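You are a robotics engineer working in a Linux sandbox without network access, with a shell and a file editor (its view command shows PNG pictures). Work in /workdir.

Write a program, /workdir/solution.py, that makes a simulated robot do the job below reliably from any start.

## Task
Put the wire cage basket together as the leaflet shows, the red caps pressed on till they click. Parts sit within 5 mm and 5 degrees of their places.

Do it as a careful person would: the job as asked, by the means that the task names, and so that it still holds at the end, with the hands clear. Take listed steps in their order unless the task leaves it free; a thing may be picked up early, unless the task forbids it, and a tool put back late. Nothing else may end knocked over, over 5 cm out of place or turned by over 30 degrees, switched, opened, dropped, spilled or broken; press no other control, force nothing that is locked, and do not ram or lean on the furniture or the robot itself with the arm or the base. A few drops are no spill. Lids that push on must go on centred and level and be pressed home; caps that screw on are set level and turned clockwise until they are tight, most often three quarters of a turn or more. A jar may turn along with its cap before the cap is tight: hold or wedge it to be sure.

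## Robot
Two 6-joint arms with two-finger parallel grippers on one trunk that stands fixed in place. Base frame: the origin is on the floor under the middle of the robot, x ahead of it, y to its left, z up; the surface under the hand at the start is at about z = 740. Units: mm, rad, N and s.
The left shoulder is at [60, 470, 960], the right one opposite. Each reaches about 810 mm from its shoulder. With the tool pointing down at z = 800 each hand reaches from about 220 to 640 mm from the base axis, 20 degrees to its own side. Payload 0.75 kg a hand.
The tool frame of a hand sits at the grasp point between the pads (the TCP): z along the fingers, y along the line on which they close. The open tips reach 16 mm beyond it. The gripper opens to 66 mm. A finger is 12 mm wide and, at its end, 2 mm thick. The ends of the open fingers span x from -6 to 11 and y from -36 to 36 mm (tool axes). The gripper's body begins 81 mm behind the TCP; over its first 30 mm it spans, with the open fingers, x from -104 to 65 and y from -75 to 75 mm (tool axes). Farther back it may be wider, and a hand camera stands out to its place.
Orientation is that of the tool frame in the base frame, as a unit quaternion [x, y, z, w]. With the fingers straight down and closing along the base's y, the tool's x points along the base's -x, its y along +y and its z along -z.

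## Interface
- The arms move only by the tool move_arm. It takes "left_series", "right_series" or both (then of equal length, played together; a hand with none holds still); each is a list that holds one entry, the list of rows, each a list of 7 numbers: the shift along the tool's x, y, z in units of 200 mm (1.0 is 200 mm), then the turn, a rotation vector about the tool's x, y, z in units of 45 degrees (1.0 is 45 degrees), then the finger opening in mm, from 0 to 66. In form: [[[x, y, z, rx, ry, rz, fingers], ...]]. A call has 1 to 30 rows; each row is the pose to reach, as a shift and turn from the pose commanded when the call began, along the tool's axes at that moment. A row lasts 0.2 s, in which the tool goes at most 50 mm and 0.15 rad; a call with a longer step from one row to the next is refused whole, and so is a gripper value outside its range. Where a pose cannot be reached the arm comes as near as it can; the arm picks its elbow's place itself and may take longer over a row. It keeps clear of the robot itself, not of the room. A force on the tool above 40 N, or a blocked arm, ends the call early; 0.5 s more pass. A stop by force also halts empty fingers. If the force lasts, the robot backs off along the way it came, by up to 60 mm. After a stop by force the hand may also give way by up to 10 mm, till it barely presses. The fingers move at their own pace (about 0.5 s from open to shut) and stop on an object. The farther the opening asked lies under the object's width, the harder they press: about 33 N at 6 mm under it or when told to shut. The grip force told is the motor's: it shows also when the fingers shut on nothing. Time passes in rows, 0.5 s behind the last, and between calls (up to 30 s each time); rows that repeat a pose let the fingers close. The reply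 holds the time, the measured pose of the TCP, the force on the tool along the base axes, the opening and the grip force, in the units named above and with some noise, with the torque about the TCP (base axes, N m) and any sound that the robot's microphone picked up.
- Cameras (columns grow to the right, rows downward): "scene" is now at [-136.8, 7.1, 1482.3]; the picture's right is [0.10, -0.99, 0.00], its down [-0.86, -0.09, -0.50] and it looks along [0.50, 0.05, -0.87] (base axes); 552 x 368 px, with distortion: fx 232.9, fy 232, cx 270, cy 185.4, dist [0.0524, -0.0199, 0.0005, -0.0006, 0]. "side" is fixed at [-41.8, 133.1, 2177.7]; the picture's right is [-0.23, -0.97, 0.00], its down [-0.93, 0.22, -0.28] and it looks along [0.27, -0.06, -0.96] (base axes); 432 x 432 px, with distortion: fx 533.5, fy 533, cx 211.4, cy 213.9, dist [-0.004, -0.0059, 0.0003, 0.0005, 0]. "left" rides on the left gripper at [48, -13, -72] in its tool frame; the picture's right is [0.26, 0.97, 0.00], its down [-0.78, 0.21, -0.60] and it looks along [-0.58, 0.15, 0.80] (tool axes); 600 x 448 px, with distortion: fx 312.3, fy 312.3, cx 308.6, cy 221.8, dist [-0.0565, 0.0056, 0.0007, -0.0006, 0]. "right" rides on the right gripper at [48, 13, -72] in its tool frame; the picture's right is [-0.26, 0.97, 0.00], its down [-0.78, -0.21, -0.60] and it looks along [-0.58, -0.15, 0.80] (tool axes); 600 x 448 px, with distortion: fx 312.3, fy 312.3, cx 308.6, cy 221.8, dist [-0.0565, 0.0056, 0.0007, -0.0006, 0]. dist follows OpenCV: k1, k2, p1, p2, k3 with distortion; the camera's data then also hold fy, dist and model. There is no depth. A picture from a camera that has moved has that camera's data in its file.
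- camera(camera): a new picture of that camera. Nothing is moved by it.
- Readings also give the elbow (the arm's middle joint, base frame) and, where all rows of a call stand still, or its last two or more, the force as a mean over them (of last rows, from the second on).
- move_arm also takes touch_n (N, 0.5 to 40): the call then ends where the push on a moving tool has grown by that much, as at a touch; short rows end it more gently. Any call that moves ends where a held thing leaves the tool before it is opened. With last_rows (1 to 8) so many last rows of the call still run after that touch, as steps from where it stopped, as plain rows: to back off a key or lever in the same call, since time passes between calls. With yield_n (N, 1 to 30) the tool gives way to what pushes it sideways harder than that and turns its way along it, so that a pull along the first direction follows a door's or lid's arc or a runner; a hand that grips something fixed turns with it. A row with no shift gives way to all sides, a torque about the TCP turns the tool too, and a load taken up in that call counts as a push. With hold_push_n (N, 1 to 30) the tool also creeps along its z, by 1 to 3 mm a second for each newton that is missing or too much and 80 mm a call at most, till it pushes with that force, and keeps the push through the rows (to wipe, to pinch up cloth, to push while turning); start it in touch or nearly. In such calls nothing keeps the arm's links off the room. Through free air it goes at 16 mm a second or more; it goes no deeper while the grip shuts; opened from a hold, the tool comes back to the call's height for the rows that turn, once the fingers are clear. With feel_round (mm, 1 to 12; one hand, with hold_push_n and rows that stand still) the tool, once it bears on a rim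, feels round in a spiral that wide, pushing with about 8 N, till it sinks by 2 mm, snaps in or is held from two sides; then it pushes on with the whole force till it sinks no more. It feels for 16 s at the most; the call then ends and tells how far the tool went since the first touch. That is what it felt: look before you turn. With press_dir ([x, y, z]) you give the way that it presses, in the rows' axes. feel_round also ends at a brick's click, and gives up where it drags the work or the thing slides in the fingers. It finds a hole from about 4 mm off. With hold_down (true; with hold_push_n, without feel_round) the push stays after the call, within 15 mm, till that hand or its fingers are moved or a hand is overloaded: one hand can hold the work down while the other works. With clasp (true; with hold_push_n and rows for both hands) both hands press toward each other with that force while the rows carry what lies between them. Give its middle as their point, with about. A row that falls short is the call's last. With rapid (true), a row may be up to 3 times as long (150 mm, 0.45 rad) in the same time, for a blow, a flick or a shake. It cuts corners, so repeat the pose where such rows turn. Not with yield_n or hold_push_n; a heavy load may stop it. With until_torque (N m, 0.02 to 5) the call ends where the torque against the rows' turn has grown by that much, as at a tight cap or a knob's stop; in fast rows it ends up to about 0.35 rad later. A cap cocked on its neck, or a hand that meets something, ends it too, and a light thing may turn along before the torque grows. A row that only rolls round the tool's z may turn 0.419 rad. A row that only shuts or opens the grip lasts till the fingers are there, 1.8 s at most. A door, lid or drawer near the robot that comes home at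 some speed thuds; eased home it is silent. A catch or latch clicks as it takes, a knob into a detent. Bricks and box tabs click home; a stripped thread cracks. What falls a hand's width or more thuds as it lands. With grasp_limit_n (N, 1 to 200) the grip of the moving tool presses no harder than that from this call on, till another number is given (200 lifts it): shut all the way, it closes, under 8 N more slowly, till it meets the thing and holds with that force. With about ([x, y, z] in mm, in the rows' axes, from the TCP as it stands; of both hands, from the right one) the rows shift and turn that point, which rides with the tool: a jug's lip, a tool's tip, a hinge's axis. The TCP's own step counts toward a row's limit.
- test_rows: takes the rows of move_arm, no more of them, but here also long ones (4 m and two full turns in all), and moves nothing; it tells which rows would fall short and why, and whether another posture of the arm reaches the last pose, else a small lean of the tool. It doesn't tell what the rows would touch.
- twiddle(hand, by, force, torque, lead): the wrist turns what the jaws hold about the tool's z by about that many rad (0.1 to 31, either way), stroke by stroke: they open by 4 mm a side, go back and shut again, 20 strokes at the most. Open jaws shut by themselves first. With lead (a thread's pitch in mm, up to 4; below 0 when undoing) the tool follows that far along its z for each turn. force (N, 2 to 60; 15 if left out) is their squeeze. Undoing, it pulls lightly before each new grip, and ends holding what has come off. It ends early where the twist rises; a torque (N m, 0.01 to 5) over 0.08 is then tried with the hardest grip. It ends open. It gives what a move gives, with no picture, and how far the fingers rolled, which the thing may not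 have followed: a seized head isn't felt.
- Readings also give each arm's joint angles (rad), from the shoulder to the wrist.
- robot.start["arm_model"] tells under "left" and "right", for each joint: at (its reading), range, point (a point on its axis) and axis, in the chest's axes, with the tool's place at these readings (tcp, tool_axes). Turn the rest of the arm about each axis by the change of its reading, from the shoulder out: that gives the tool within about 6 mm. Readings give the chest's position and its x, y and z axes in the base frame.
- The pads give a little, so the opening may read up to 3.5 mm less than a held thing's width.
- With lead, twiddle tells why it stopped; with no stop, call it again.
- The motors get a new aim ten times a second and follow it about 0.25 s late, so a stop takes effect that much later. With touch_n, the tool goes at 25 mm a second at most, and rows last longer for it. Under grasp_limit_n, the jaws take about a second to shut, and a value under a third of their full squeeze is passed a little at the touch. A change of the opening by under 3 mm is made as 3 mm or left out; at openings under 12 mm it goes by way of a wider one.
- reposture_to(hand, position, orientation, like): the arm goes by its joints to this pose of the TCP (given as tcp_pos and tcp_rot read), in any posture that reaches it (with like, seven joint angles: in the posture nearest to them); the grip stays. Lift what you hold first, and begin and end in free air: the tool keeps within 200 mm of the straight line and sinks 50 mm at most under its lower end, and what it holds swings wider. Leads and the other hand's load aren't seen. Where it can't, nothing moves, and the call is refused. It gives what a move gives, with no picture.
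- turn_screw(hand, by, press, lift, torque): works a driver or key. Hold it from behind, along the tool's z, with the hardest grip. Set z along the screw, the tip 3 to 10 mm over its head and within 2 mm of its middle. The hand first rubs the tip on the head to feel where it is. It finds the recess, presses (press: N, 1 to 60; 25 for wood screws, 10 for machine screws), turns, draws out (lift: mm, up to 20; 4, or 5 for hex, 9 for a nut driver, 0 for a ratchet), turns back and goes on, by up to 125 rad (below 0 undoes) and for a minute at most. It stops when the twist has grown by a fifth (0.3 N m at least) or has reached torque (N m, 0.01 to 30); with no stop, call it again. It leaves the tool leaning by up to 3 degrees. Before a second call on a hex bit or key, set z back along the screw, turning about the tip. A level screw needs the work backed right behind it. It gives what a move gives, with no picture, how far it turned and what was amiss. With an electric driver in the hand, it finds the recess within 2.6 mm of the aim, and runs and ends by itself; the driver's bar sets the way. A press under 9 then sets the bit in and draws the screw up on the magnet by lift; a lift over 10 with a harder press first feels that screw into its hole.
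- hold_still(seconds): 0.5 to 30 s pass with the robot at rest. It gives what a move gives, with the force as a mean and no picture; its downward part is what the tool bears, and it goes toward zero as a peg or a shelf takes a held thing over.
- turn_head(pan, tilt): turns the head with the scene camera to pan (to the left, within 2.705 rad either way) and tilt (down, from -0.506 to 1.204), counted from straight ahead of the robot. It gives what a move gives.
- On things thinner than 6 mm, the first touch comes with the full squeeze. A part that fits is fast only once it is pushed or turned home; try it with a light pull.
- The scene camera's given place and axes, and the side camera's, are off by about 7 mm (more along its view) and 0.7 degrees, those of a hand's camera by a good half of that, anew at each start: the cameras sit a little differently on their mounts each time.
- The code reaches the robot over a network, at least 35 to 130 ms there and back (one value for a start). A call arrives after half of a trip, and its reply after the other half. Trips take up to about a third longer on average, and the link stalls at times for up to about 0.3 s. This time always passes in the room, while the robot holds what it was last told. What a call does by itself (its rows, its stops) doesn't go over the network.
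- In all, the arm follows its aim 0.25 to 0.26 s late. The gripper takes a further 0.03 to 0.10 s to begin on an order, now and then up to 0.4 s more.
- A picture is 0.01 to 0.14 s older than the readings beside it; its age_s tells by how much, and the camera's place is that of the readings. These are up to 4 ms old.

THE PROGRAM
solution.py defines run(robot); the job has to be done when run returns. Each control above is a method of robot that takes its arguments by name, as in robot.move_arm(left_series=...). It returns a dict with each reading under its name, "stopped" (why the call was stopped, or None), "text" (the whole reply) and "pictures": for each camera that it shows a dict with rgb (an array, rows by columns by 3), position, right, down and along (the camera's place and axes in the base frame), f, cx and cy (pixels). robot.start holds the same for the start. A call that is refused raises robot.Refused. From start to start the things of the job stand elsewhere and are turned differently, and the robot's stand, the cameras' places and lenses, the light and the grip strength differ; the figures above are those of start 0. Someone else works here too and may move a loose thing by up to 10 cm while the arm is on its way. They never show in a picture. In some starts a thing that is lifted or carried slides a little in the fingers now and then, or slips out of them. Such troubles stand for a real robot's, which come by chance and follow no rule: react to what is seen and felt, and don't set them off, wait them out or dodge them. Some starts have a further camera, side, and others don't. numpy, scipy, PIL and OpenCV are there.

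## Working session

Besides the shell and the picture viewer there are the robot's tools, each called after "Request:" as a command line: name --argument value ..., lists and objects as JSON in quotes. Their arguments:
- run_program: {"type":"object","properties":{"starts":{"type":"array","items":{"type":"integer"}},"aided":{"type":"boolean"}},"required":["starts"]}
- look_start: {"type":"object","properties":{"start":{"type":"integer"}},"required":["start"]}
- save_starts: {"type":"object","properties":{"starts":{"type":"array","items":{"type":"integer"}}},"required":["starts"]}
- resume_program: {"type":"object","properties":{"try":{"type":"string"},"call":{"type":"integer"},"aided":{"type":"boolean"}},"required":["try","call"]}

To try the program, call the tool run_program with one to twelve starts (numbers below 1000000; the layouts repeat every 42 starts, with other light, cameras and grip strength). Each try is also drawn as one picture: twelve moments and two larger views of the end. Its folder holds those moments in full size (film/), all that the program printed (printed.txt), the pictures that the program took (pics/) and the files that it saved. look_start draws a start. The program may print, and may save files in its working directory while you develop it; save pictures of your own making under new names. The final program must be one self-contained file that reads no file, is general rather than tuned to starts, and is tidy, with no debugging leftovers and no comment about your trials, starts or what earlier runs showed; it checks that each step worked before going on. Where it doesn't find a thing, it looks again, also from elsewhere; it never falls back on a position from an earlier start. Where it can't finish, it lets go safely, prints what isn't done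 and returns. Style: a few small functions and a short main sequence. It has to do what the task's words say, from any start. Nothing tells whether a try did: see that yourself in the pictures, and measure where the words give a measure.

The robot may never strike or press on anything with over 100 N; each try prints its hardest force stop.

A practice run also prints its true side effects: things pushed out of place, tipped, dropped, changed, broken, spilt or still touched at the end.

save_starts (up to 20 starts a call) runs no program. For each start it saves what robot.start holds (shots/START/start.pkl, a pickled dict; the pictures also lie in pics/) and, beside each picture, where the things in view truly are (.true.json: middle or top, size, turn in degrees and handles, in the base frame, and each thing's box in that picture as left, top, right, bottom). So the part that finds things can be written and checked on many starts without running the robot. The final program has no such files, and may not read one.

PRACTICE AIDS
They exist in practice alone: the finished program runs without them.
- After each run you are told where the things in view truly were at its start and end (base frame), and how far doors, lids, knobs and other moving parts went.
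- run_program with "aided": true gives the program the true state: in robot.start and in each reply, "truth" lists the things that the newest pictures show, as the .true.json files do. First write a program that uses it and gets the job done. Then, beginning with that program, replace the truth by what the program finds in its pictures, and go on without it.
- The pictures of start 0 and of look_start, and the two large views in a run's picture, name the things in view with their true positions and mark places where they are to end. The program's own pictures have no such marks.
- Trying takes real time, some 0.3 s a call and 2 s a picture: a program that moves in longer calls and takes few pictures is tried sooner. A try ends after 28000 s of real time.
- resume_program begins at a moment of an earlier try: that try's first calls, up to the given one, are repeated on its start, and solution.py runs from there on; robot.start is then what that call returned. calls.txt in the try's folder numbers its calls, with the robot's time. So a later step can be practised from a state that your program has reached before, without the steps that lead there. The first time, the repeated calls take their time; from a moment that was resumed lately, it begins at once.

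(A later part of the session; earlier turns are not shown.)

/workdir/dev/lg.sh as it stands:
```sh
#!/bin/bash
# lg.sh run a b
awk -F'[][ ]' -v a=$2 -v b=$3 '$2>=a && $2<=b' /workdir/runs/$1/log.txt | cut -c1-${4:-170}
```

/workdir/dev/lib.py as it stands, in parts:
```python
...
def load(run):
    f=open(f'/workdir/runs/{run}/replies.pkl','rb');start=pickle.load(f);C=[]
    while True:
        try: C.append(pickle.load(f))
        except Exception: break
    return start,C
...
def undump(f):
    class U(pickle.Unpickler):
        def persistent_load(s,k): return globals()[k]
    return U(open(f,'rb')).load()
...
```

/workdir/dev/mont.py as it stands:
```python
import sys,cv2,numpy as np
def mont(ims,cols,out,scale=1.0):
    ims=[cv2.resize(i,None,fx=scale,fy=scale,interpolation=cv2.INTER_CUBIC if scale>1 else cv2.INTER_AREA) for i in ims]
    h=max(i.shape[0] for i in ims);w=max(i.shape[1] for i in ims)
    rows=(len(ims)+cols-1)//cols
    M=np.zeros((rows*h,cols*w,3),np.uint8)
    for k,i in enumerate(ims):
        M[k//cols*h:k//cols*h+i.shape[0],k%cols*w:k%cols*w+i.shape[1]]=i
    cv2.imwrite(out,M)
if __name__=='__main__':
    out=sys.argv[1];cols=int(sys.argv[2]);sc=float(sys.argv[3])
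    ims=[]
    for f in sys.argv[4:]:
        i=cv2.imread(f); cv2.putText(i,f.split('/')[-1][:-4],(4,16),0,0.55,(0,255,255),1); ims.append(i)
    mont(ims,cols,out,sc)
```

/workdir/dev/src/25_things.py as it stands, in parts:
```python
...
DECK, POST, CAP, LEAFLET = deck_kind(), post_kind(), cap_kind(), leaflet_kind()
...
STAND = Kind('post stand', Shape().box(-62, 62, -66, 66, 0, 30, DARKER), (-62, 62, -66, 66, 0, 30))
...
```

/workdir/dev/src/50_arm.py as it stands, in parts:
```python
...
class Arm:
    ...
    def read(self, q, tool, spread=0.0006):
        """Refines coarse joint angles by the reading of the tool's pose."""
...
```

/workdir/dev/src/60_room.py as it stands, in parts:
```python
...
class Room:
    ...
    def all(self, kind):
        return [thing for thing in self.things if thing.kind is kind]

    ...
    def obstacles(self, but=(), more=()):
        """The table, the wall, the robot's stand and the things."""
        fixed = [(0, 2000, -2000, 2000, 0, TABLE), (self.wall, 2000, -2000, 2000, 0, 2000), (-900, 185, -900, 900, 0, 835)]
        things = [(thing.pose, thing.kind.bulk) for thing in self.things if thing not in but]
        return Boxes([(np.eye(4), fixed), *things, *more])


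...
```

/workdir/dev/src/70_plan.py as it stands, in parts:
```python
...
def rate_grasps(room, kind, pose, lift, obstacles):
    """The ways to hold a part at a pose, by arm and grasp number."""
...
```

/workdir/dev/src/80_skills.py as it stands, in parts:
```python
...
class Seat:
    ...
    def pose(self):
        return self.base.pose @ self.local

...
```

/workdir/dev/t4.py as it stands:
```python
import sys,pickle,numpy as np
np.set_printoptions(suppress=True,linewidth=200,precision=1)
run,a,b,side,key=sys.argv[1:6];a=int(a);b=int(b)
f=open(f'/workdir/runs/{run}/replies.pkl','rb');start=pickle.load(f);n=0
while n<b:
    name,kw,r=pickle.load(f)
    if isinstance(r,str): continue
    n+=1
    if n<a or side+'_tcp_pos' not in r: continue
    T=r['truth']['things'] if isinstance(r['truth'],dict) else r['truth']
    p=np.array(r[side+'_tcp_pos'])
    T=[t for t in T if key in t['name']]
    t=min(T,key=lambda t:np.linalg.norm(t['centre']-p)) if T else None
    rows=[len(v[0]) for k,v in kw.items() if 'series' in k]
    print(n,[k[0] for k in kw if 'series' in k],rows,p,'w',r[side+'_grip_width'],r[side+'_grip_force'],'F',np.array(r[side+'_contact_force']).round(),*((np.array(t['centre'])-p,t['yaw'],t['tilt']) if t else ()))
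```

Request:
run_program --starts '[13,19,33,10,36,35,30,24,25,11]' --aided true

```text
start 13: the program ran to its end; ended at 1159 s after 574 calls; force stops 0; side effects: none; picture: runs/020_start13/film.png
truly, at the start (base frame, mm): basket deck middle [466.0, 61.0, 774.0], turned -92.0 degrees; corner post middle [659.0, -187.0, 825.0], turned -92.0 degrees; corner post middle [656.0, -259.0, 825.0], turned -92.0 degrees; corner post middle [579.0, -184.0, 825.0], turned -92.0 degrees; corner post middle [576.0, -256.0, 825.0], turned -92.0 degrees; long wire panel middle [607.0, 381.0, 813.0], turned -91.0 degrees; long wire panel middle [542.0, 383.0, 813.0], turned -91.0 degrees; short wire panel middle [477.0, 385.0, 813.0], turned -91.0 degrees; short wire panel middle [412.0, 386.0, 813.0], turned -91.0 degrees; low wire divider middle [347.0, 388.0, 800.0], turned -91.0 degrees; post cap middle [306.0, -40.0, 749.0], turned 54.0 degrees; post cap middle [378.0, -242.0, 749.0], turned -88.0 degrees; post cap middle [335.0, -333.0, 749.0], turned -7.0 degrees; post cap middle [442.0, -146.0, 749.0], turned 168.0 degrees; post stand middle [618.0, -221.0, 755.0], turned -92.0 degrees; panel rack middle [476.0, 385.0, 765.0], turned -91.0 degrees
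truly, at the end (base frame, mm): basket deck middle [466.0, 61.0, 774.0], turned -92.0 degrees; corner post middle [374.0, -65.0, 827.0], turned -92.0 degrees; corner post middle [382.0, 191.0, 827.0], turned -1.0 degrees; corner post middle [550.0, -70.0, 827.0], turned -92.0 degrees; corner post middle [557.0, 186.0, 827.0], turned -91.0 degrees; long wire panel middle [378.0, 63.0, 833.0], turned -92.0 degrees; long wire panel middle [554.0, 58.0, 833.0], turned -92.0 degrees; short wire panel middle [461.0, -68.0, 833.0], turned 178.0 degrees; short wire panel middle [468.0, 188.0, 833.0], turned 179.0 degrees; low wire divider middle [466.0, 59.0, 820.0], turned 178.0 degrees; post cap middle [382.0, 191.0, 906.0], turned 155.0 degrees; post cap middle [557.0, 186.0, 906.0], turned 147.0 degrees; post cap middle [374.0, -65.0, 906.0], turned 100.0 degrees; post cap middle [550.0, -70.0, 906.0], turned 134.0 degrees; light switch rocker middle [835.0, 400.0, 1243.0], turned to 7.0 degrees (shut -7.0, open 7.0)
truly, parts that move: light switch rocker turns from -7 (shut) to 7 (open) degrees: 7 at the start, 7 to 7 on the way, 7 at the end

start 19: the program ran to its end; ended at 1185 s after 581 calls; force stops 0; side effects: none; picture: runs/020_start19/film.png
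truly, at the start (base frame, mm): basket deck middle [524.0, 2.0, 774.0], turned -90.0 degrees; corner post middle [611.0, -241.0, 825.0], turned -84.0 degrees; corner post middle [618.0, -313.0, 825.0], turned -84.0 degrees; corner post middle [531.0, -249.0, 825.0], turned -84.0 degrees; corner post middle [538.0, -321.0, 825.0], turned -84.0 degrees; long wire panel middle [649.0, 355.0, 813.0], turned -93.0 degrees; long wire panel middle [584.0, 358.0, 813.0], turned -93.0 degrees; short wire panel middle [519.0, 361.0, 813.0], turned -93.0 degrees; short wire panel middle [454.0, 364.0, 813.0], turned -93.0 degrees; low wire divider middle [389.0, 367.0, 800.0], turned -93.0 degrees; post cap middle [431.0, -213.0, 749.0], turned -135.0 degrees; post cap middle [427.0, -357.0, 749.0], turned -59.0 degrees; post cap middle [363.0, -376.0, 749.0], turned 163.0 degrees; post cap middle [366.0, 50.0, 749.0], turned 36.0 degrees; post stand middle [574.0, -281.0, 755.0], turned -84.0 degrees; panel rack middle [518.0, 361.0, 765.0], turned -93.0 degrees
truly, at the end (base frame, mm): basket deck middle [524.0, 2.0, 774.0], turned -90.0 degrees; corner post middle [436.0, 130.0, 827.0], turned -90.0 degrees; corner post middle [435.0, -126.0, 827.0], turned -90.0 degrees; corner post middle [612.0, 129.0, 827.0], turned 89.0 degrees; corner post middle [611.0, -127.0, 827.0], turned -180.0 degrees; long wire panel middle [435.0, 1.0, 833.0], turned -90.0 degrees; long wire panel middle [611.0, 2.0, 833.0], turned -91.0 degrees; short wire panel middle [523.0, 129.0, 833.0], turned 180.0 degrees; short wire panel middle [522.0, -127.0, 833.0], turned 180.0 degrees; low wire divider middle [524.0, 0.0, 820.0], turned 180.0 degrees; post cap middle [611.0, -127.0,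 906.0], turned 124.0 degrees; post cap middle [436.0, 130.0, 906.0], turned -137.0 degrees; post cap middle [435.0, -126.0, 906.0], turned 106.0 degrees; post cap middle [612.0, 129.0, 906.0], turned -72.0 degrees; light switch rocker middle [885.0, 350.0, 1243.0], turned to 7.0 degrees (shut -7.0, open 7.0)
truly, parts that move: light switch rocker turns from -7 (shut) to 7 (open) degrees: 7 at the start, 7 to 7 on the way, 7 at the end

start 33: the program ran to its end; ended at 1195 s after 576 calls; force stops 0; side effects: none; picture: runs/020_start33/film.png
truly, at the start (base frame, mm): basket deck middle [493.0, -105.0, 774.0], turned -91.0 degrees; corner post middle [568.0, -361.0, 825.0], turned -83.0 degrees; corner post middle [576.0, -432.0, 825.0], turned -83.0 degrees; corner post middle [488.0, -370.0, 825.0], turned -83.0 degrees; corner post middle [497.0, -442.0, 825.0], turned -83.0 degrees; long wire panel middle [599.0, 242.0, 813.0], turned -86.0 degrees; long wire panel middle [534.0, 237.0, 813.0], turned -86.0 degrees; short wire panel middle [469.0, 232.0, 813.0], turned -86.0 degrees; short wire panel middle [404.0, 228.0, 813.0], turned -86.0 degrees; low wire divider middle [339.0, 223.0, 800.0], turned -86.0 degrees; post cap middle [330.0, -39.0, 749.0], turned -102.0 degrees; post cap middle [331.0, -261.0, 749.0], turned 60.0 degrees; post cap middle [719.0, -341.0, 749.0], turned 9.0 degrees; post cap middle [365.0, -407.0, 749.0], turned -142.0 degrees; panel rack middle [468.0, 232.0, 765.0], turned -86.0 degrees; post stand middle [532.0, -401.0, 755.0], turned -83.0 degrees
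truly, at the end (base frame, mm): basket deck middle [493.0, -105.0, 774.0], turned -91.0 degrees; corner post middle [407.0, 24.0, 827.0], turned -91.0 degrees; corner post middle [580.0, -234.0, 827.0], turned 180.0 degrees; corner post middle [404.0, -232.0, 827.0], turned -91.0 degrees; corner post middle [583.0, 22.0, 827.0], turned -1.0 degrees; long wire panel middle [406.0, -104.0, 833.0], turned -90.0 degrees; long wire panel middle [581.0, -107.0, 833.0], turned 90.0 degrees; short wire panel middle [491.0, -233.0, 833.0], turned 180.0 degrees; short wire panel middle [494.0, 23.0, 833.0], turned -1.0 degrees; low wire divider middle [492.0, -106.0, 820.0], turned 179.0 degrees; post cap middle [407.0, 24.0, 906.0], turned -91.0 degrees; post cap middle [583.0, 22.0, 906.0], turned 160.0 degrees; post cap middle [580.0, -234.0, 906.0], turned -76.0 degrees; post cap middle [404.0, -232.0, 906.0], turned -116.0 degrees; light switch rocker middle [835.0, 250.0, 1243.0], turned to 7.0 degrees (shut -7.0, open 7.0)
truly, parts that move: light switch rocker turns from -7 (shut) to 7 (open) degrees: 7 at the start, 7 to 7 on the way, 7 at the end

start 10: the program ran to its end; ended at 1403 s after 669 calls; force stops 0; side effects: none; picture: runs/020_start10/film.png
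truly, at the start (base frame, mm): basket deck middle [594.0, -53.0, 774.0], turned -83.0 degrees; corner post middle [685.0, -311.0, 825.0], turned -101.0 degrees; corner post middle [671.0, -382.0, 825.0], turned -101.0 degrees; corner post middle [606.0, -296.0, 825.0], turned -101.0 degrees; corner post middle [592.0, -366.0, 825.0], turned -101.0 degrees; long wire panel middle [674.0, 318.0, 813.0], turned -93.0 degrees; long wire panel middle [609.0, 321.0, 813.0], turned -93.0 degrees; short wire panel middle [544.0, 324.0, 813.0], turned -93.0 degrees; short wire panel middle [479.0, 327.0, 813.0], turned -93.0 degrees; low wire divider middle [414.0, 330.0, 800.0], turned -93.0 degrees; post cap middle [417.0, -4.0, 749.0], turned 29.0 degrees; post cap middle [477.0, -278.0, 749.0], turned -26.0 degrees; post cap middle [497.0, -430.0, 749.0], turned -153.0 degrees; post cap middle [758.0, -324.0, 749.0], turned 95.0 degrees
truly, at the end (base frame, mm): basket deck middle [594.0, -53.0, 774.0], turned -83.0 degrees; corner post middle [522.0, -191.0, 827.0], turned -84.0 degrees; corner post middle [491.0, 64.0, 827.0], turned -83.0 degrees; corner post middle [666.0, 85.0, 827.0], turned 97.0 degrees; corner post middle [697.0, -169.0, 827.0], turned -172.0 degrees; long wire panel middle [506.0, -64.0, 833.0], turned -83.0 degrees; long wire panel middle [681.0, -43.0, 833.0], turned -83.0 degrees; short wire panel middle [579.0, 75.0, 833.0], turned 7.0 degrees; short wire panel middle [609.0, -180.0, 833.0], turned -173.0 degrees; low wire divider middle [593.0, -52.0, 820.0], turned 7.0 degrees; post cap middle [666.0, 85.0, 906.0], turned -9.0 degrees; post cap middle [697.0, -169.0, 906.0], turned -65.0 degrees; post cap middle [491.0, 64.0, 906.0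], turned 121.0 degrees; post cap middle [522.0, -191.0, 906.0], turned 59.0 degrees
truly, parts that move: light switch rocker turns from -7 (shut) to 7 (open) degrees: 7 at the start, 7 to 7 on the way, 7 at the end

start 36: the program ran to its end; ended at 1308 s after 631 calls; force stops 0; side effects: none; picture: runs/020_start36/film.png
truly, at the start (base frame, mm): basket deck middle [567.0, -17.0, 774.0], turned -101.0 degrees; corner post middle [668.0, -239.0, 825.0], turned -75.0 degrees; corner post middle [687.0, -308.0, 825.0], turned -75.0 degrees; corner post middle [590.0, -260.0, 825.0], turned -75.0 degrees; corner post middle [610.0, -330.0, 825.0], turned -75.0 degrees; long wire panel middle [663.0, 299.0, 813.0], turned -90.0 degrees; long wire panel middle [598.0, 298.0, 813.0], turned -90.0 degrees; short wire panel middle [533.0, 298.0, 813.0], turned -90.0 degrees; short wire panel middle [468.0, 297.0, 813.0], turned -90.0 degrees; low wire divider middle [403.0, 297.0, 800.0], turned -90.0 degrees; post cap middle [706.0, -439.0, 749.0], turned 42.0 degrees; post cap middle [503.0, -344.0, 749.0], turned -156.0 degrees; post cap middle [460.0, -421.0, 749.0], turned 62.0 degrees; post cap middle [639.0, -410.0, 749.0], turned -124.0 degrees
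truly, at the end (base frame, mm): basket deck middle [567.0, -17.0, 774.0], turned -101.0 degrees; corner post middle [505.0, 125.0, 827.0], turned 80.0 degrees; corner post middle [457.0, -127.0, 827.0], turned -101.0 degrees; corner post middle [678.0, 92.0, 827.0], turned -101.0 degrees; corner post middle [630.0, -160.0, 827.0], turned -101.0 degrees; long wire panel middle [481.0, -1.0, 833.0], turned -101.0 degrees; long wire panel middle [654.0, -33.0, 833.0], turned -101.0 degrees; short wire panel middle [590.0, 108.0, 833.0], turned -11.0 degrees; short wire panel middle [543.0, -142.0, 833.0], turned 169.0 degrees; low wire divider middle [567.0, -16.0, 820.0], turned -11.0 degrees; post cap middle [630.0, -160.0, 906.0], turned 64.0 degrees; post cap middle [678.0, 92.0, 906.0], turned -73.0 degrees; post cap middle [505.0, 125.0, 906.0], turned 19.0 degrees; post cap middle [457.0, -127.0, 906.0], turned -33.0 degrees
truly, parts that move: light switch rocker turns from -7 (shut) to 7 (open) degrees: 7 at the start, 7 to 7 on the way, 7 at the end

start 35: the program ran to its end; ended at 1186 s after 576 calls; force stops 0; side effects: none; picture: runs/020_start35/film.png
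truly, at the start (base frame, mm): basket deck middle [515.0, 4.0, 774.0], turned -89.0 degrees; corner post middle [552.0, -236.0, 825.0], turned -89.0 degrees; corner post middle [553.0, -308.0, 825.0], turned -89.0 degrees; corner post middle [472.0, -237.0, 825.0], turned -89.0 degrees; corner post middle [473.0, -309.0, 825.0], turned -89.0 degrees; long wire panel middle [573.0, 329.0, 813.0], turned -88.0 degrees; long wire panel middle [508.0, 327.0, 813.0], turned -88.0 degrees; short wire panel middle [443.0, 325.0, 813.0], turned -88.0 degrees; short wire panel middle [378.0, 322.0, 813.0], turned -88.0 degrees; low wire divider middle [313.0, 320.0, 800.0], turned -88.0 degrees; post cap middle [421.0, -376.0, 749.0], turned 62.0 degrees; post cap middle [359.0, -228.0, 749.0], turned 60.0 degrees; post cap middle [337.0, -368.0, 749.0], turned -124.0 degrees; post cap middle [632.0, -413.0, 749.0], turned 84.0 degrees; post stand middle [512.0, -273.0, 755.0], turned -89.0 degrees; panel rack middle [442.0, 325.0, 765.0], turned -88.0 degrees
truly, at the end (base frame, mm): basket deck middle [515.0, 4.0, 774.0], turned -89.0 degrees; corner post middle [424.0, 131.0, 827.0], turned -89.0 degrees; corner post middle [605.0, -123.0, 827.0], turned -179.0 degrees; corner post middle [429.0, -125.0, 827.0], turned -89.0 degrees; corner post middle [601.0, 133.0, 827.0], turned 1.0 degrees; long wire panel middle [426.0, 1.0, 833.0], turned -89.0 degrees; long wire panel middle [603.0, 4.0, 833.0], turned -89.0 degrees; short wire panel middle [517.0, -124.0, 833.0], turned -179.0 degrees; short wire panel middle [512.0, 132.0, 833.0], turned -179.0 degrees; low wire divider middle [515.0, 4.0, 820.0], turned -179.0 degrees; post cap middle [424.0, 131.0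, 906.0], turned 7.0 degrees; post cap middle [601.0, 133.0, 906.0], turned -16.0 degrees; post cap middle [429.0, -125.0, 906.0], turned -5.0 degrees; post cap middle [605.0, -123.0, 906.0], turned 112.0 degrees; light switch rocker middle [836.0, 300.0, 1243.0], turned to 7.0 degrees (shut -7.0, open 7.0)
truly, parts that move: light switch rocker turns from -7 (shut) to 7 (open) degrees: 7 at the start, 7 to 7 on the way, 7 at the end

start 30: the program ran to its end; ended at 1236 s after 603 calls; force stops 0; side effects: none; picture: runs/020_start30/film.png
truly, at the start (base frame, mm): basket deck middle [534.0, 94.0, 774.0], turned -89.0 degrees; corner post middle [657.0, -181.0, 825.0], turned -83.0 degrees; corner post middle [665.0, -253.0, 825.0], turned -83.0 degrees; corner post middle [577.0, -190.0, 825.0], turned -83.0 degrees; corner post middle [585.0, -262.0, 825.0], turned -83.0 degrees; long wire panel middle [622.0, 422.0, 813.0], turned -86.0 degrees; long wire panel middle [558.0, 417.0, 813.0], turned -86.0 degrees; short wire panel middle [493.0, 412.0, 813.0], turned -86.0 degrees; short wire panel middle [428.0, 407.0, 813.0], turned -86.0 degrees; low wire divider middle [363.0, 402.0, 800.0], turned -86.0 degrees; post cap middle [408.0, -109.0, 749.0], turned 2.0 degrees; post cap middle [495.0, -310.0, 749.0], turned 70.0 degrees; post cap middle [376.0, -326.0, 749.0], turned 34.0 degrees; post cap middle [585.0, -108.0, 749.0], turned -75.0 degrees; panel rack middle [492.0, 412.0, 765.0], turned -86.0 degrees; post stand middle [621.0, -222.0, 755.0], turned -83.0 degrees
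truly, at the end (base frame, mm): basket deck middle [534.0, 94.0, 774.0], turned -89.0 degrees; corner post middle [444.0, 220.0, 827.0], turned 1.0 degrees; corner post middle [448.0, -36.0, 827.0], turned -89.0 degrees; corner post middle [620.0, 223.0, 827.0], turned 90.0 degrees; corner post middle [624.0, -33.0, 827.0], turned -179.0 degrees; long wire panel middle [445.0, 92.0, 833.0], turned -89.0 degrees; long wire panel middle [622.0, 94.0, 833.0], turned -89.0 degrees; short wire panel middle [533.0, 222.0, 833.0], turned -179.0 degrees; short wire panel middle [536.0, -34.0, 833.0], turned 1.0 degrees; low wire divider middle [532.0, 94.0, 820.0], turned -179.0 degrees; post cap middle [620.0, 223.0, 906.0], turned -11.0 degrees; post cap middle [444.0, 220.0, 906.0], turned 53.0 degrees; post cap middle [624.0, -33.0, 906.0], turned -29.0 degrees; post cap middle [448.0, -36.0, 906.0], turned -101.0 degrees; light switch rocker middle [885.0, 400.0, 1243.0], turned to 7.0 degrees (shut -7.0, open 7.0)
truly, parts that move: light switch rocker turns from -7 (shut) to 7 (open) degrees: 7 at the start, 7 to 7 on the way, 7 at the end

start 24: the program ran to its end; ended at 1175 s after 547 calls; force stops 0; side effects: none; picture: runs/020_start24/film.png
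truly, at the start (base frame, mm): basket deck middle [506.0, 95.0, 774.0], turned -94.0 degrees; corner post middle [583.0, -149.0, 825.0], turned -96.0 degrees; corner post middle [575.0, -221.0, 825.0], turned -96.0 degrees; corner post middle [503.0, -140.0, 825.0], turned -96.0 degrees; corner post middle [495.0, -212.0, 825.0], turned -96.0 degrees; long wire panel middle [604.0, 417.0, 813.0], turned -92.0 degrees; long wire panel middle [539.0, 419.0, 813.0], turned -92.0 degrees; short wire panel middle [474.0, 421.0, 813.0], turned -92.0 degrees; short wire panel middle [409.0, 423.0, 813.0], turned -92.0 degrees; low wire divider middle [344.0, 426.0, 800.0], turned -92.0 degrees; post cap middle [372.0, -214.0, 749.0], turned 141.0 degrees; post cap middle [323.0, 175.0, 749.0], turned -143.0 degrees; post cap middle [350.0, -148.0, 749.0], turned 149.0 degrees; post cap middle [340.0, -51.0, 749.0], turned 161.0 degrees; panel rack middle [473.0, 421.0, 765.0], turned -92.0 degrees
truly, at the end (base frame, mm): basket deck middle [506.0, 95.0, 774.0], turned -94.0 degrees; corner post middle [409.0, -26.0, 827.0], turned -95.0 degrees; corner post middle [603.0, 217.0, 827.0], turned -5.0 degrees; corner post middle [428.0, 229.0, 827.0], turned -4.0 degrees; corner post middle [585.0, -39.0, 827.0], turned 177.0 degrees; long wire panel middle [419.0, 102.0, 833.0], turned -94.0 degrees; long wire panel middle [594.0, 88.0, 833.0], turned -94.0 degrees; short wire panel middle [498.0, -32.0, 833.0], turned 176.0 degrees; short wire panel middle [515.0, 223.0, 833.0], turned -4.0 degrees; low wire divider middle [506.0, 94.0, 820.0], turned 176.0 degrees; post cap middle [585.0, -39.0, 906.0], turned 104.0 degrees; post cap middle [428.0, 229.0, 906.0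], turned 96.0 degrees; post cap middle [409.0, -26.0, 906.0], turned 148.0 degrees; post cap middle [603.0, 217.0, 906.0], turned 145.0 degrees; light switch rocker middle [835.0, 400.0, 1243.0], turned to 7.0 degrees (shut -7.0, open 7.0)
truly, parts that move: light switch rocker turns from -7 (shut) to 7 (open) degrees: 7 at the start, 7 to 7 on the way, 7 at the end

start 25: the program ran to its end; ended at 1174 s after 584 calls; force stops 0; side effects: none; picture: runs/020_start25/film.png
truly, at the start (base frame, mm): basket deck middle [494.0, -41.0, 774.0], turned -95.0 degrees; corner post middle [580.0, -252.0, 825.0], turned -89.0 degrees; corner post middle [580.0, -324.0, 825.0], turned -89.0 degrees; corner post middle [500.0, -253.0, 825.0], turned -89.0 degrees; corner post middle [500.0, -325.0, 825.0], turned -89.0 degrees; long wire panel middle [583.0, 280.0, 813.0], turned -92.0 degrees; long wire panel middle [518.0, 283.0, 813.0], turned -92.0 degrees; short wire panel middle [453.0, 285.0, 813.0], turned -92.0 degrees; short wire panel middle [388.0, 288.0, 813.0], turned -92.0 degrees; low wire divider middle [323.0, 290.0, 800.0], turned -92.0 degrees; post cap middle [414.0, -275.0, 749.0], turned -82.0 degrees; post cap middle [312.0, -259.0, 749.0], turned 91.0 degrees; post cap middle [393.0, -458.0, 749.0], turned -24.0 degrees; post cap middle [319.0, -157.0, 749.0], turned -151.0 degrees; post stand middle [540.0, -289.0, 755.0], turned -89.0 degrees; panel rack middle [453.0, 285.0, 765.0], turned -92.0 degrees
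truly, at the end (base frame, mm): basket deck middle [494.0, -41.0, 774.0], turned -95.0 degrees; corner post middle [395.0, -162.0, 827.0], turned -95.0 degrees; corner post middle [592.0, 79.0, 827.0], turned -5.0 degrees; corner post middle [416.0, 93.0, 827.0], turned -95.0 degrees; corner post middle [571.0, -176.0, 827.0], turned 175.0 degrees; long wire panel middle [406.0, -34.0, 833.0], turned -94.0 degrees; long wire panel middle [581.0, -49.0, 833.0], turned -95.0 degrees; short wire panel middle [503.0, 86.0, 833.0], turned -5.0 degrees; short wire panel middle [483.0, -169.0, 833.0], turned 175.0 degrees; low wire divider middle [492.0, -43.0, 820.0], turned 175.0 degrees; post cap middle [416.0, 93.0, 906.0], turned -129.0 degrees; post cap middle [571.0, -176.0, 906.0], turned 13.0 degrees; post cap middle [395.0, -162.0, 906.0], turned 19.0 degrees; post cap middle [592.0, 79.0, 906.0], turned -139.0 degrees; light switch rocker middle [835.0, 300.0, 1243.0], turned to 7.0 degrees (shut -7.0, open 7.0)
truly, parts that move: light switch rocker turns from -7 (shut) to 7 (open) degrees: 7 at the start, 7 to 7 on the way, 7 at the end

start 11: the program ran to its end; ended at 1307 s after 610 calls; force stops 0; side effects: none; picture: runs/020_start11/film.png
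truly, at the start (base frame, mm): basket deck middle [468.0, -23.0, 774.0], turned -90.0 degrees; corner post middle [676.0, -293.0, 825.0], turned -99.0 degrees; corner post middle [665.0, -364.0, 825.0], turned -99.0 degrees; corner post middle [597.0, -280.0, 825.0], turned -99.0 degrees; corner post middle [586.0, -352.0, 825.0], turned -99.0 degrees; long wire panel middle [590.0, 289.0, 813.0], turned -87.0 degrees; long wire panel middle [525.0, 285.0, 813.0], turned -87.0 degrees; short wire panel middle [460.0, 281.0, 813.0], turned -87.0 degrees; short wire panel middle [395.0, 277.0, 813.0], turned -87.0 degrees; low wire divider middle [330.0, 273.0, 800.0], turned -87.0 degrees; post cap middle [326.0, -362.0, 749.0], turned -7.0 degrees; post cap middle [449.0, -228.0, 749.0], turned -161.0 degrees; post cap middle [315.0, -10.0, 749.0], turned 122.0 degrees; post cap middle [434.0, -380.0, 749.0], turned 18.0 degrees; panel rack middle [459.0, 281.0, 765.0], turned -87.0 degrees; post stand middle [631.0, -322.0, 755.0], turned -99.0 degrees
truly, at the end (base frame, mm): basket deck middle [468.0, -23.0, 774.0], turned -90.0 degrees; corner post middle [380.0, -151.0, 827.0], turned -89.0 degrees; corner post middle [380.0, 105.0, 827.0], turned -90.0 degrees; corner post middle [556.0, -151.0, 827.0], turned -90.0 degrees; corner post middle [556.0, 105.0, 827.0], turned 0.0 degrees; long wire panel middle [380.0, -23.0, 833.0], turned -90.0 degrees; long wire panel middle [556.0, -25.0, 833.0], turned -90.0 degrees; short wire panel middle [468.0, 105.0, 833.0], turned -180.0 degrees; short wire panel middle [469.0, -151.0, 833.0], turned 180.0 degrees; low wire divider middle [468.0, -21.0, 820.0], turned 180.0 degrees; post cap middle [556.0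, -151.0, 906.0], turned -65.0 degrees; post cap middle [380.0, -151.0, 906.0], turned -21.0 degrees; post cap middle [380.0, 105.0, 906.0], turned 126.0 degrees; post cap middle [556.0, 105.0, 906.0], turned 30.0 degrees; light switch rocker middle [836.0, 300.0, 1243.0], turned to 7.0 degrees (shut -7.0, open 7.0)
truly, parts that move: light switch rocker turns from -7 (shut) to 7 (open) degrees: 7 at the start, 7 to 7 on the way, 7 at the end
```

```bash
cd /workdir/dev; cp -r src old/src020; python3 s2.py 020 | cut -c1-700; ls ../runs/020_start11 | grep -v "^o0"
```

```text
start10  p. pH. p. p(163c1po). dH. sH. s(315c3sh)[315 short panel has slid in the fingers][323 hunt [36.1 35.6] [24, 49, 34]][323 FOUND short panel [-0.3 -0.1  1. ] est-true [ 0.9 -0.5  1. ] yaw -159.0 tilt 17][328 hunt [35.7 35. ] [25, 47, 35, 35, 36]][328 FOUND short panel [-0.2 -0.1  1. ] est-true [-0.5 -0.9  0.6] yaw -158.0 tilt 17]HH. lH. l. c~527. c. c~611.[625 hands cannot bring a cap to its place] c~656. DONE END 669 1403s cpu291
start11  pH. p. p. p. d. s. sH. l. l(398c5lo). c. cR c. c(504c1ca)(516c9ca)[516 cap has slid in the fingers].[541 cap is not home] c(556c3ca)[556 cap has slid in the fingers]. c. DONE END 610 1307s cpu298
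start13  pH. p. p. p. d. s. sH. l. l. c. cR c~496. c. c. DONE END 574 1159s cpu270
start19  p. pH(107c1po). p. p(157c1po). d. sH. s. lH. l. c. c. c~535. c. DONE END 581 1185s cpu268
start24  pH. p. pH. p. d. s. s. l. l. c. c. c. c. DONE END 547 1175s cpu287
start25  pH. p. p. p. d. s. sH. l. l. c~466(474c1ca). c. c. c. DONE END 584 1174s cpu277
start30  p. pH. p. pH. d. sH. s. l. l. c. cR~491 c. c. c~590(594c1ca). DONE END 603 1236s cpu277
start33  pH. p~110(115c4po). p. p. d. s. sH. lH. l. c. c. c. c~562. DONE END 576 1195s cpu253
start35  p. pH. p. p. d. sH. s. l. l. cR c. c. c. c(559c4ca). DONE END 576 1186s cpu288
start36  pHHH. p. pH. p. d. s. sH. lH. l. c. cR c~548. c. c~618. DONE END 631 1308s cpu265
calls.txt
film
film.png
log.txt
pics
printed.txt
replies.pkl
solution.py
```

```bash
cd /workdir/dev; ./lg.sh 020_start11 492 572 150 | grep -v " look\| lower"; ./lg.sh 020_start36 30 100 150 | grep "plan\|gripped"; ./lg.sh 020_start10 298 365 150 | grep "plan\|gripped"
```

```text
[492 1055s] !! move_arm ['heard: snap']
[492 1055s]   press 12 est-true [-4.9  0.4 -0.6] yaw 30.0 tilt 0
[496 1061s] placed [ 0.2  0.2 -0.2 -0.7  0.5  0. ] est-true [-5.3  0.1 -0. ] yaw 30.0 tilt 0
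[499 1070s] find cap 0.69
[500 1070s] find cap 0.66
[500 1070s] plan cap 7.51 right at 0,13 lean 5 roll 0 tilt -5 False
[504 1079s] chose 1 for cap
[507 1084s] gripped 34.00 est-true [-7.8  0.9  0.2] yaw -161.0 tilt 0
[516 1106s] chose 9 for cap
[516 1106s] TROUBLE the cap has slid in the fingers
[524 1129s] hover [ 0.1 -0.4 23.   1.7  1.1 -0. ] est-true [ -7.1   1.  -15.9] yaw -82.0 tilt 2
[526 1132s] hover [-0.4  0.1 13.5  0.5  0.1  0. ] est-true [ -6.6   1.3 -16.4] yaw -82.0 tilt 1
[530 1138s] entered [ 0.1  0.  -0.5  1.2  0.8 -0. ] est-true [ -6.5   1.  -16.4] yaw -82.0 tilt 1
[531 1142s]   press 3 est-true [ -7.3   1.2 -15.9] yaw -82.0 tilt 2
[532 1143s]   press 8 est-true [ -6.5   1.  -16.1] yaw -82.0 tilt 2
[533 1145s]   press 12 est-true [ -6.5   0.9 -16.2] yaw -82.0 tilt 2
[534 1146s]   press 16 est-true [ -6.3   1.1 -16.3] yaw -82.0 tilt 2
[535 1148s]   press 20 est-true [ -6.4   1.2 -16.4] yaw -82.0 tilt 2
[536 1150s]   press 24 est-true [ -6.7   0.8 -17.2] yaw -82.0 tilt 1
[537 1152s]   press 28 est-true [ -6.8   0.5 -17.6] yaw -82.0 tilt 1
[541 1157s] placed [0. 0. 0. 0. 0. 0.] est-true [-1.6  6.6 -5.9] yaw -79.0 tilt 22
[541 1157s] TROUBLE the cap is not home
[544 1166s] plan cap 2.09 right at 0,13 lean 0 roll 0 tilt 0 False
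[550 1180s] gripped 34.80 est-true [-5.8  1.3 -0.8] yaw -79.0 tilt 22
[556 1192s] chose 3 for cap
[556 1192s] TROUBLE the cap has slid in the fingers
[564 1214s] hover [-0.2 -0.4 22.7  1.   1.   0. ] est-true [-7.1  0.5 -0.1] yaw -21.0 tilt 2
[566 1217s] hover [ 0.2 -0.1 13.   1.5  1.7 -0. ] est-true [-6.4  1.   0.2] yaw -21.0 tilt 3
[570 1224s] entered [ 0.1  0.6  1.5  2.3 -1.1 -0. ] est-true [-6.9  1.5 -0.2] yaw -21.0 tilt 2
[571 1227s]   press 3 est-true [-6.4  1.   0. ] yaw -21.0 tilt 2
[572 1229s]   press 8 est-true [-6.2  1.  -0.8] yaw -21.0 tilt 2
[36 69s] plan post 23.98 right at 0,125 lean 30 roll 0 tilt -30 True
[43 84s] gripped 27.50 est-true [ 0.6  1.5 -0.4] yaw -75.0 tilt 0
[48 90s] plan handover left at 0,75 lean 60 roll 0 tilt -60 [544.9 -40.3 892.9] [ 0.  -0.5  0.9]
[58 117s] gripped 27.30 est-true [0.7 2.3 1.1] yaw -40.0 tilt 31
[61 125s] plan handover right at 0,50 lean 130 roll 0 tilt 50 [569.8  10.6 960. ] [1. 0. 0.]
[72 156s] gripped 27.30 est-true [0.1 2.  0.9] yaw 93.0 tilt 90
[75 164s] plan handover left at 0,100 lean 50 roll 0 tilt 50 [486.4  31.3 901.9] [-0.5 -0.4  0.8]
[85 188s] gripped 27.30 est-true [1.8 1.7 1. ] yaw 180.0 tilt 42
[301 628s] plan short panel 10.91 left at -58,120 lean 49 roll -36 tilt 28 False
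[307 639s] gripped 4.10 est-true [ 1.2 -0.9  0.3] yaw -93.0 tilt 1
[328 694s] plan handover right at 18,111 lean 56 roll 0 tilt -56 [520.   70.  958.5] [0. 0. 1.]
[337 720s] gripped 5.80 est-true [-0.8 -2.3  1.2] yaw -139.0 tilt 4
[341 727s] plan handover left at -18,111 lean 48 roll 0 tilt 48 [479.8  46.4 966.7] [0.  0.5 0.9]
[353 753s] gripped 5.80 est-true [ 0.  -1.1  0.3] yaw -140.0 tilt 30
```

```bash
cd /workdir/dev; R=../runs/020_start11; python3 mont.py /tmp/m.png 2 1 $R/o0516.jpg $R/o0526.jpg
```

```text
(no output)
```

View /tmp/m.png

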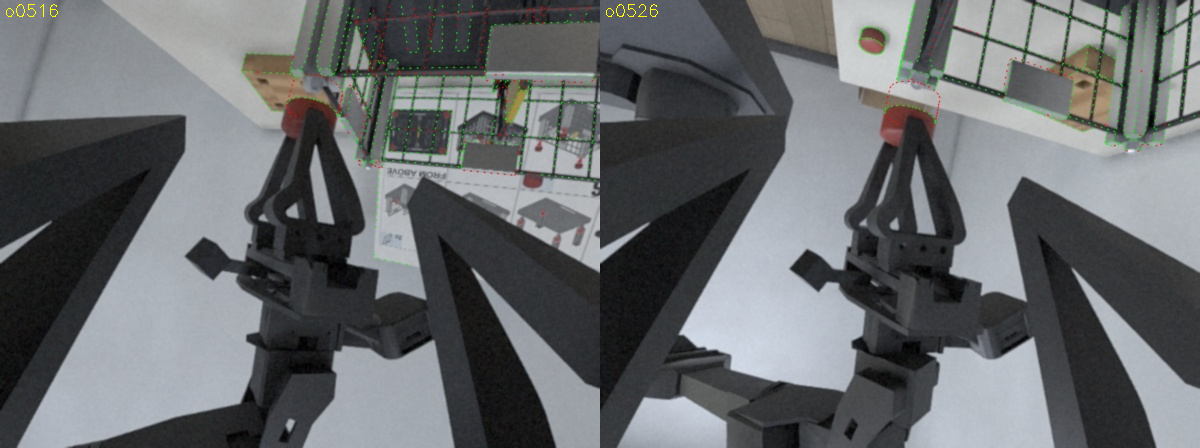

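```bash
cd /workdir/dev; ./lg.sh 020_start11 504 530 250 | grep " look" | sed 's/ de0.* po9/ ../'; python3 t4.py 020_start11 507 516 right cap; cat replay.py; grep -h " look \(left\|right\)" ../runs/020*/log.txt | grep -o "ca[0-9]*:[0-9]*/[0-9]*" | awk -F'[:/]' '{h[int($3/10)]++} END{for(k=0;k<=10;k++) printf "%d:%d ",k*10,h[k]; print ""}'
```

```text
[504 1079s]   look right m5 de0:48/59 po11:18/80 ca16:68/61
[509 1086s]   look right m2 de0:56/52 st2:18/89 po11:65/82 ca16:77/63
[513 1101s]   look left m4 de0:54/93 st2:44/81 le3:68/94 di4:25/79 sh5:73/74 lo7:178/83 lo8:72/64 po11:115/83 po12:73/70 ca16:20/61
[514 1101s]   look right m10 de0:159/64 st2:88/80 le3:22/94 di4:45/90 lo7:173/83 po10:39/76 po11:91/78 ca16:69/56
[516 1106s]   look left m3 de0:51/93 st2:28/87 le3:64/94 di4:27/70 sh5:66/72 lo7:176/82 lo8:67/66 po11:91/84 po12:73/66 ca16:37/31(d5)
[518 1113s]   look head m3 de0:68/81 ra1:34/94 st2:15/95 le3:52/90 po11:13/65
[521 1124s]   look left m4 st2:36/79 sh5:152/72 lo7:25/96 po11:100/92 po12:182/82 ca15:19/71 ca16:37/34
[522 1124s]   look right m5 de0:121/89 st2:60/92 di4:60/76 sh5:34/52 lo8:45/74 po11:60/66 po12:20/81 ca15:27/75 ca16:67/29
[524 1129s]   look left m1 st2:37/79 sh5:151/73 lo7:24/97 po11:100/94 po12:181/83 ca15:19/71 ca16:33/38
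[526 1132s]   look left m2 st2:38/79 sh5:151/73 lo7:24/97 po11:94/94 po12:179/82 ca15:19/71 ca16:37/31
[530 1138s]   look left m1 st2:38/78 sh5:149/73 lo7:24/96 po11:62/95 po12:178/80 ca15:20/69 ca16:32/37
507 ['r'] [2] [ 449.3 -224.1  762.6] w 34.0 33.3 F [-1. -0.  0.] [  0.7  -2.9 -13.6] -161.0 0
508 ['r'] [7] [ 450.4 -223.7  813.5] w 34.0 33.4 F [ 2.  2. -4.] [  0.6  -2.3 -13.5] -160.0 0
510 ['r'] [30] [ 380.9 -143.9  951.1] w 34.0 33.0 F [-4. -3. -1.] [  1.1  -8.1 -12.1] -24.0 3
511 ['r'] [3] [ 380.5 -143.6  950.3] w 34.0 33.1 F [-4. -5. -1.] [  0.5  -8.4 -12.3] -22.0 3
512 ['l'] [22] [ 380.6 -142.8  950.8] w 34.0 33.0 F [-2. -4. -1.] [  0.4  -8.2 -12.8] -22.0 3
515 ['r'] [4] [ 379.8 -141.9  939.7] w 34.0 33.6 F [-2. -3.  0.] [  0.2  -9.1 -11.7] -22.0 1
exec(open('/workdir/dev/lib.py').read())
class Replay:
    """Feeds recorded calls to a Room: iterate to get (call number, viewer) with the room's readings set."""
    def __init__(s,run): s.start,s.C=load(run)
    def camera(s,camera): return {'pictures':{camera:pic(s.cur['pictures'][camera])}}
    def walk(s,room,a=0,b=None):
        for k,(n,kw,r) in list(enumerate(s.C,1))[a:b]:
            if isinstance(r,str): continue
            if n=='camera': s.cur=r;yield k,{'left':room.arms[0],'right':room.arms[1]}.get(kw['camera'])
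            else: room.take(r)
    def truths(s,b):
        o={}
        for r in [s.start]+[c[2] for c in s.C[:b]]:
            t=r.get('truth',[]);t=t['things'] if isinstance(t,dict) else t
            for x in t:
                if 'centre' in x: o[x['name'],tuple(x['centre'])]=x
        return list(o.values())
def fingers(room,arm):
    arm.pads.put(arm, np.eye(4), doubt_of(0.15, 0.05));arm.pads.kind = Kind('fingers', finger_shape(arm.width, True), HAND_BULK)
    room.belief.observe(*room.picture(arm), [arm.pads], [])
def fmt(r): return ' '.join(f"{t.kind.name[:2]}:{n:.0f}/{f*100:.0f}" for t,(n,f) in r.items() if n>8)
0:0 10:1 20:3 30:19 40:45 50:75 60:145 70:178 80:128 90:4 100:0 
```

```bash
cd /workdir/dev; export OMP_NUM_THREADS=1 OPENBLAS_NUM_THREADS=1; cat > t10.py <<'E'
exec(open('/workdir/dev/lib.py').read())
for f in sys.argv[1:]:
    (room,parts,puts),truth=undump(f);print(f[-28:],'wall',room.wall,'leaflet',room.all(LEAFLET)[0].pose[:2,3],'stand',room.all(STAND)[0].pose[:2,3])
    show=lambda H:' '.join(f'{k[0].side[0]}{-175+5*k[1]}:{h.cost:.0f}' for k,h in H.items())
    print('puts',show(puts))
    for p in parts: print(p.pose[:3,3],show(rate_grasps(room,CAP,p.pose,50,room.obstacles([p]))))
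E
python3 t10.py ../runs/019_start38/noplan* ../runs/020_start10/noplan*; python3 - <<'E'
import pickle,numpy as np
L=pickle.load(open('/workdir/dev/layouts.pkl','rb'))
o=[]
for n in range(40):
    for t in L[n]:
        if 'post cap' in t['name']: o.append((round(np.hypot(t['centre'][0]-60,t['centre'][1]+470)),n,int(t['centre'][0]),int(t['centre'][1])))
print(len(o),sorted(o)[::-1][:10],sorted(o)[:4])
E
```

```text
s/019_start38/noplan0545.pkl wall 832.0475441327767 leaflet [651.  -39.7] stand [ 550.  -259.6]
puts l-80:10 l-75:8 l-70:6 l-65:5 l-60:4 l-55:3 l-50:3 l-45:4 l-40:10 l40:8 l45:4 l50:3 l55:3 l60:3 l65:4 l70:4 l75:6 l80:8 l85:12 r-105:11 r-100:7 r-95:6 r-90:6 r-85:5 r-80:4 r-75:4 r-70:4 r-65:3 r-60:2 r-55:2 r-50:2 r-45:2 r-40:2 r-35:2 r-30:2 r-25:2 r-20:2 r-15:2 r-10:1 r-5:1 r0:1 r5:1 r10:1 r15:2 r20:2 r25:2 r30:2 r35:2 r40:2 r45:3 r50:2 r55:2 r60:2 r65:3 r70:3 r75:4 r80:5 r85:5 r90:6 r95:6 r100:7 r105:8 r110:9 r115:12
[ 760. -295.  740.] 
s/019_start38/noplan0547.pkl wall 832.0475441327767 leaflet [651. -40.] stand [ 550.  -259.7]
puts l-80:10 l-75:8 l-70:6 l-65:5 l-60:4 l-55:3 l-50:3 l-45:4 l-40:11 l40:8 l45:4 l50:3 l55:3 l60:3 l65:4 l70:5 l75:6 l80:8 r-105:11 r-100:7 r-95:6 r-90:6 r-85:5 r-80:4 r-75:4 r-70:4 r-65:3 r-60:2 r-55:2 r-50:2 r-45:2 r-40:2 r-35:2 r-30:2 r-25:2 r-20:2 r-15:2 r-10:1 r-5:1 r0:1 r5:1 r10:1 r15:2 r20:2 r25:2 r30:2 r35:2 r40:2 r45:3 r50:2 r55:2 r60:2 r65:3 r70:3 r75:4 r80:5 r85:5 r90:6 r95:6 r100:7 r105:8 r110:9 r115:12
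[ 760. -295.  740.] 
s/020_start10/noplan0625.pkl wall 917.6205401954566 leaflet [745.2 -27.7] stand [ 636.6 -341.1]
puts r-105:10 r-100:5 r-95:5 r-90:5 r-85:4 r-80:4 r-75:3 r-70:3 r-65:2 r-60:3 r-55:3 r-50:3 r-45:3 r-40:2 r-35:2 r-30:2 r-25:2 r-20:2 r-15:2 r-10:2 r-5:1 r0:1 r5:1 r10:2 r15:2 r20:2 r25:2 r30:2 r35:2 r40:2 r45:3 r50:3 r55:2 r60:2 r65:2 r70:3 r75:3 r80:4 r85:5 r90:5 r95:5 r100:5 r105:6 r110:7 r115:8
[ 755. -325.  740.] 
s/020_start10/noplan0627.pkl wall 917.6205401954566 leaflet [745.4 -27.6] stand [ 636.7 -340.9]
puts r-105:10 r-100:5 r-95:5 r-90:5 r-85:4 r-80:4 r-75:3 r-70:3 r-65:2 r-60:3 r-55:3 r-50:3 r-45:3 r-40:2 r-35:2 r-30:2 r-25:2 r-20:2 r-15:2 r-10:2 r-5:1 r0:1 r5:1 r10:2 r15:2 r20:2 r25:2 r30:2 r35:2 r40:2 r45:3 r50:3 r55:2 r60:2 r65:2 r70:3 r75:3 r80:4 r85:5 r90:5 r95:5 r100:5 r105:6 r110:7 r115:8
[ 755. -325.  740.] 
160 [(723, 38, 760, -290), (713, 10, 758, -324), (706, 26, 757, -357), (697, 24, 323, 175), (696, 14, 691, -177), (695, 2, 746, -360), (691, 4, 734, -317), (687, 17, 365, 146), (685, 32, 665, -149), (677, 12, 711, -285)] [(253, 9, 271, -331), (254, 16, 313, -449), (267, 15, 294, -342), (273, 6, 304, -347)]
```

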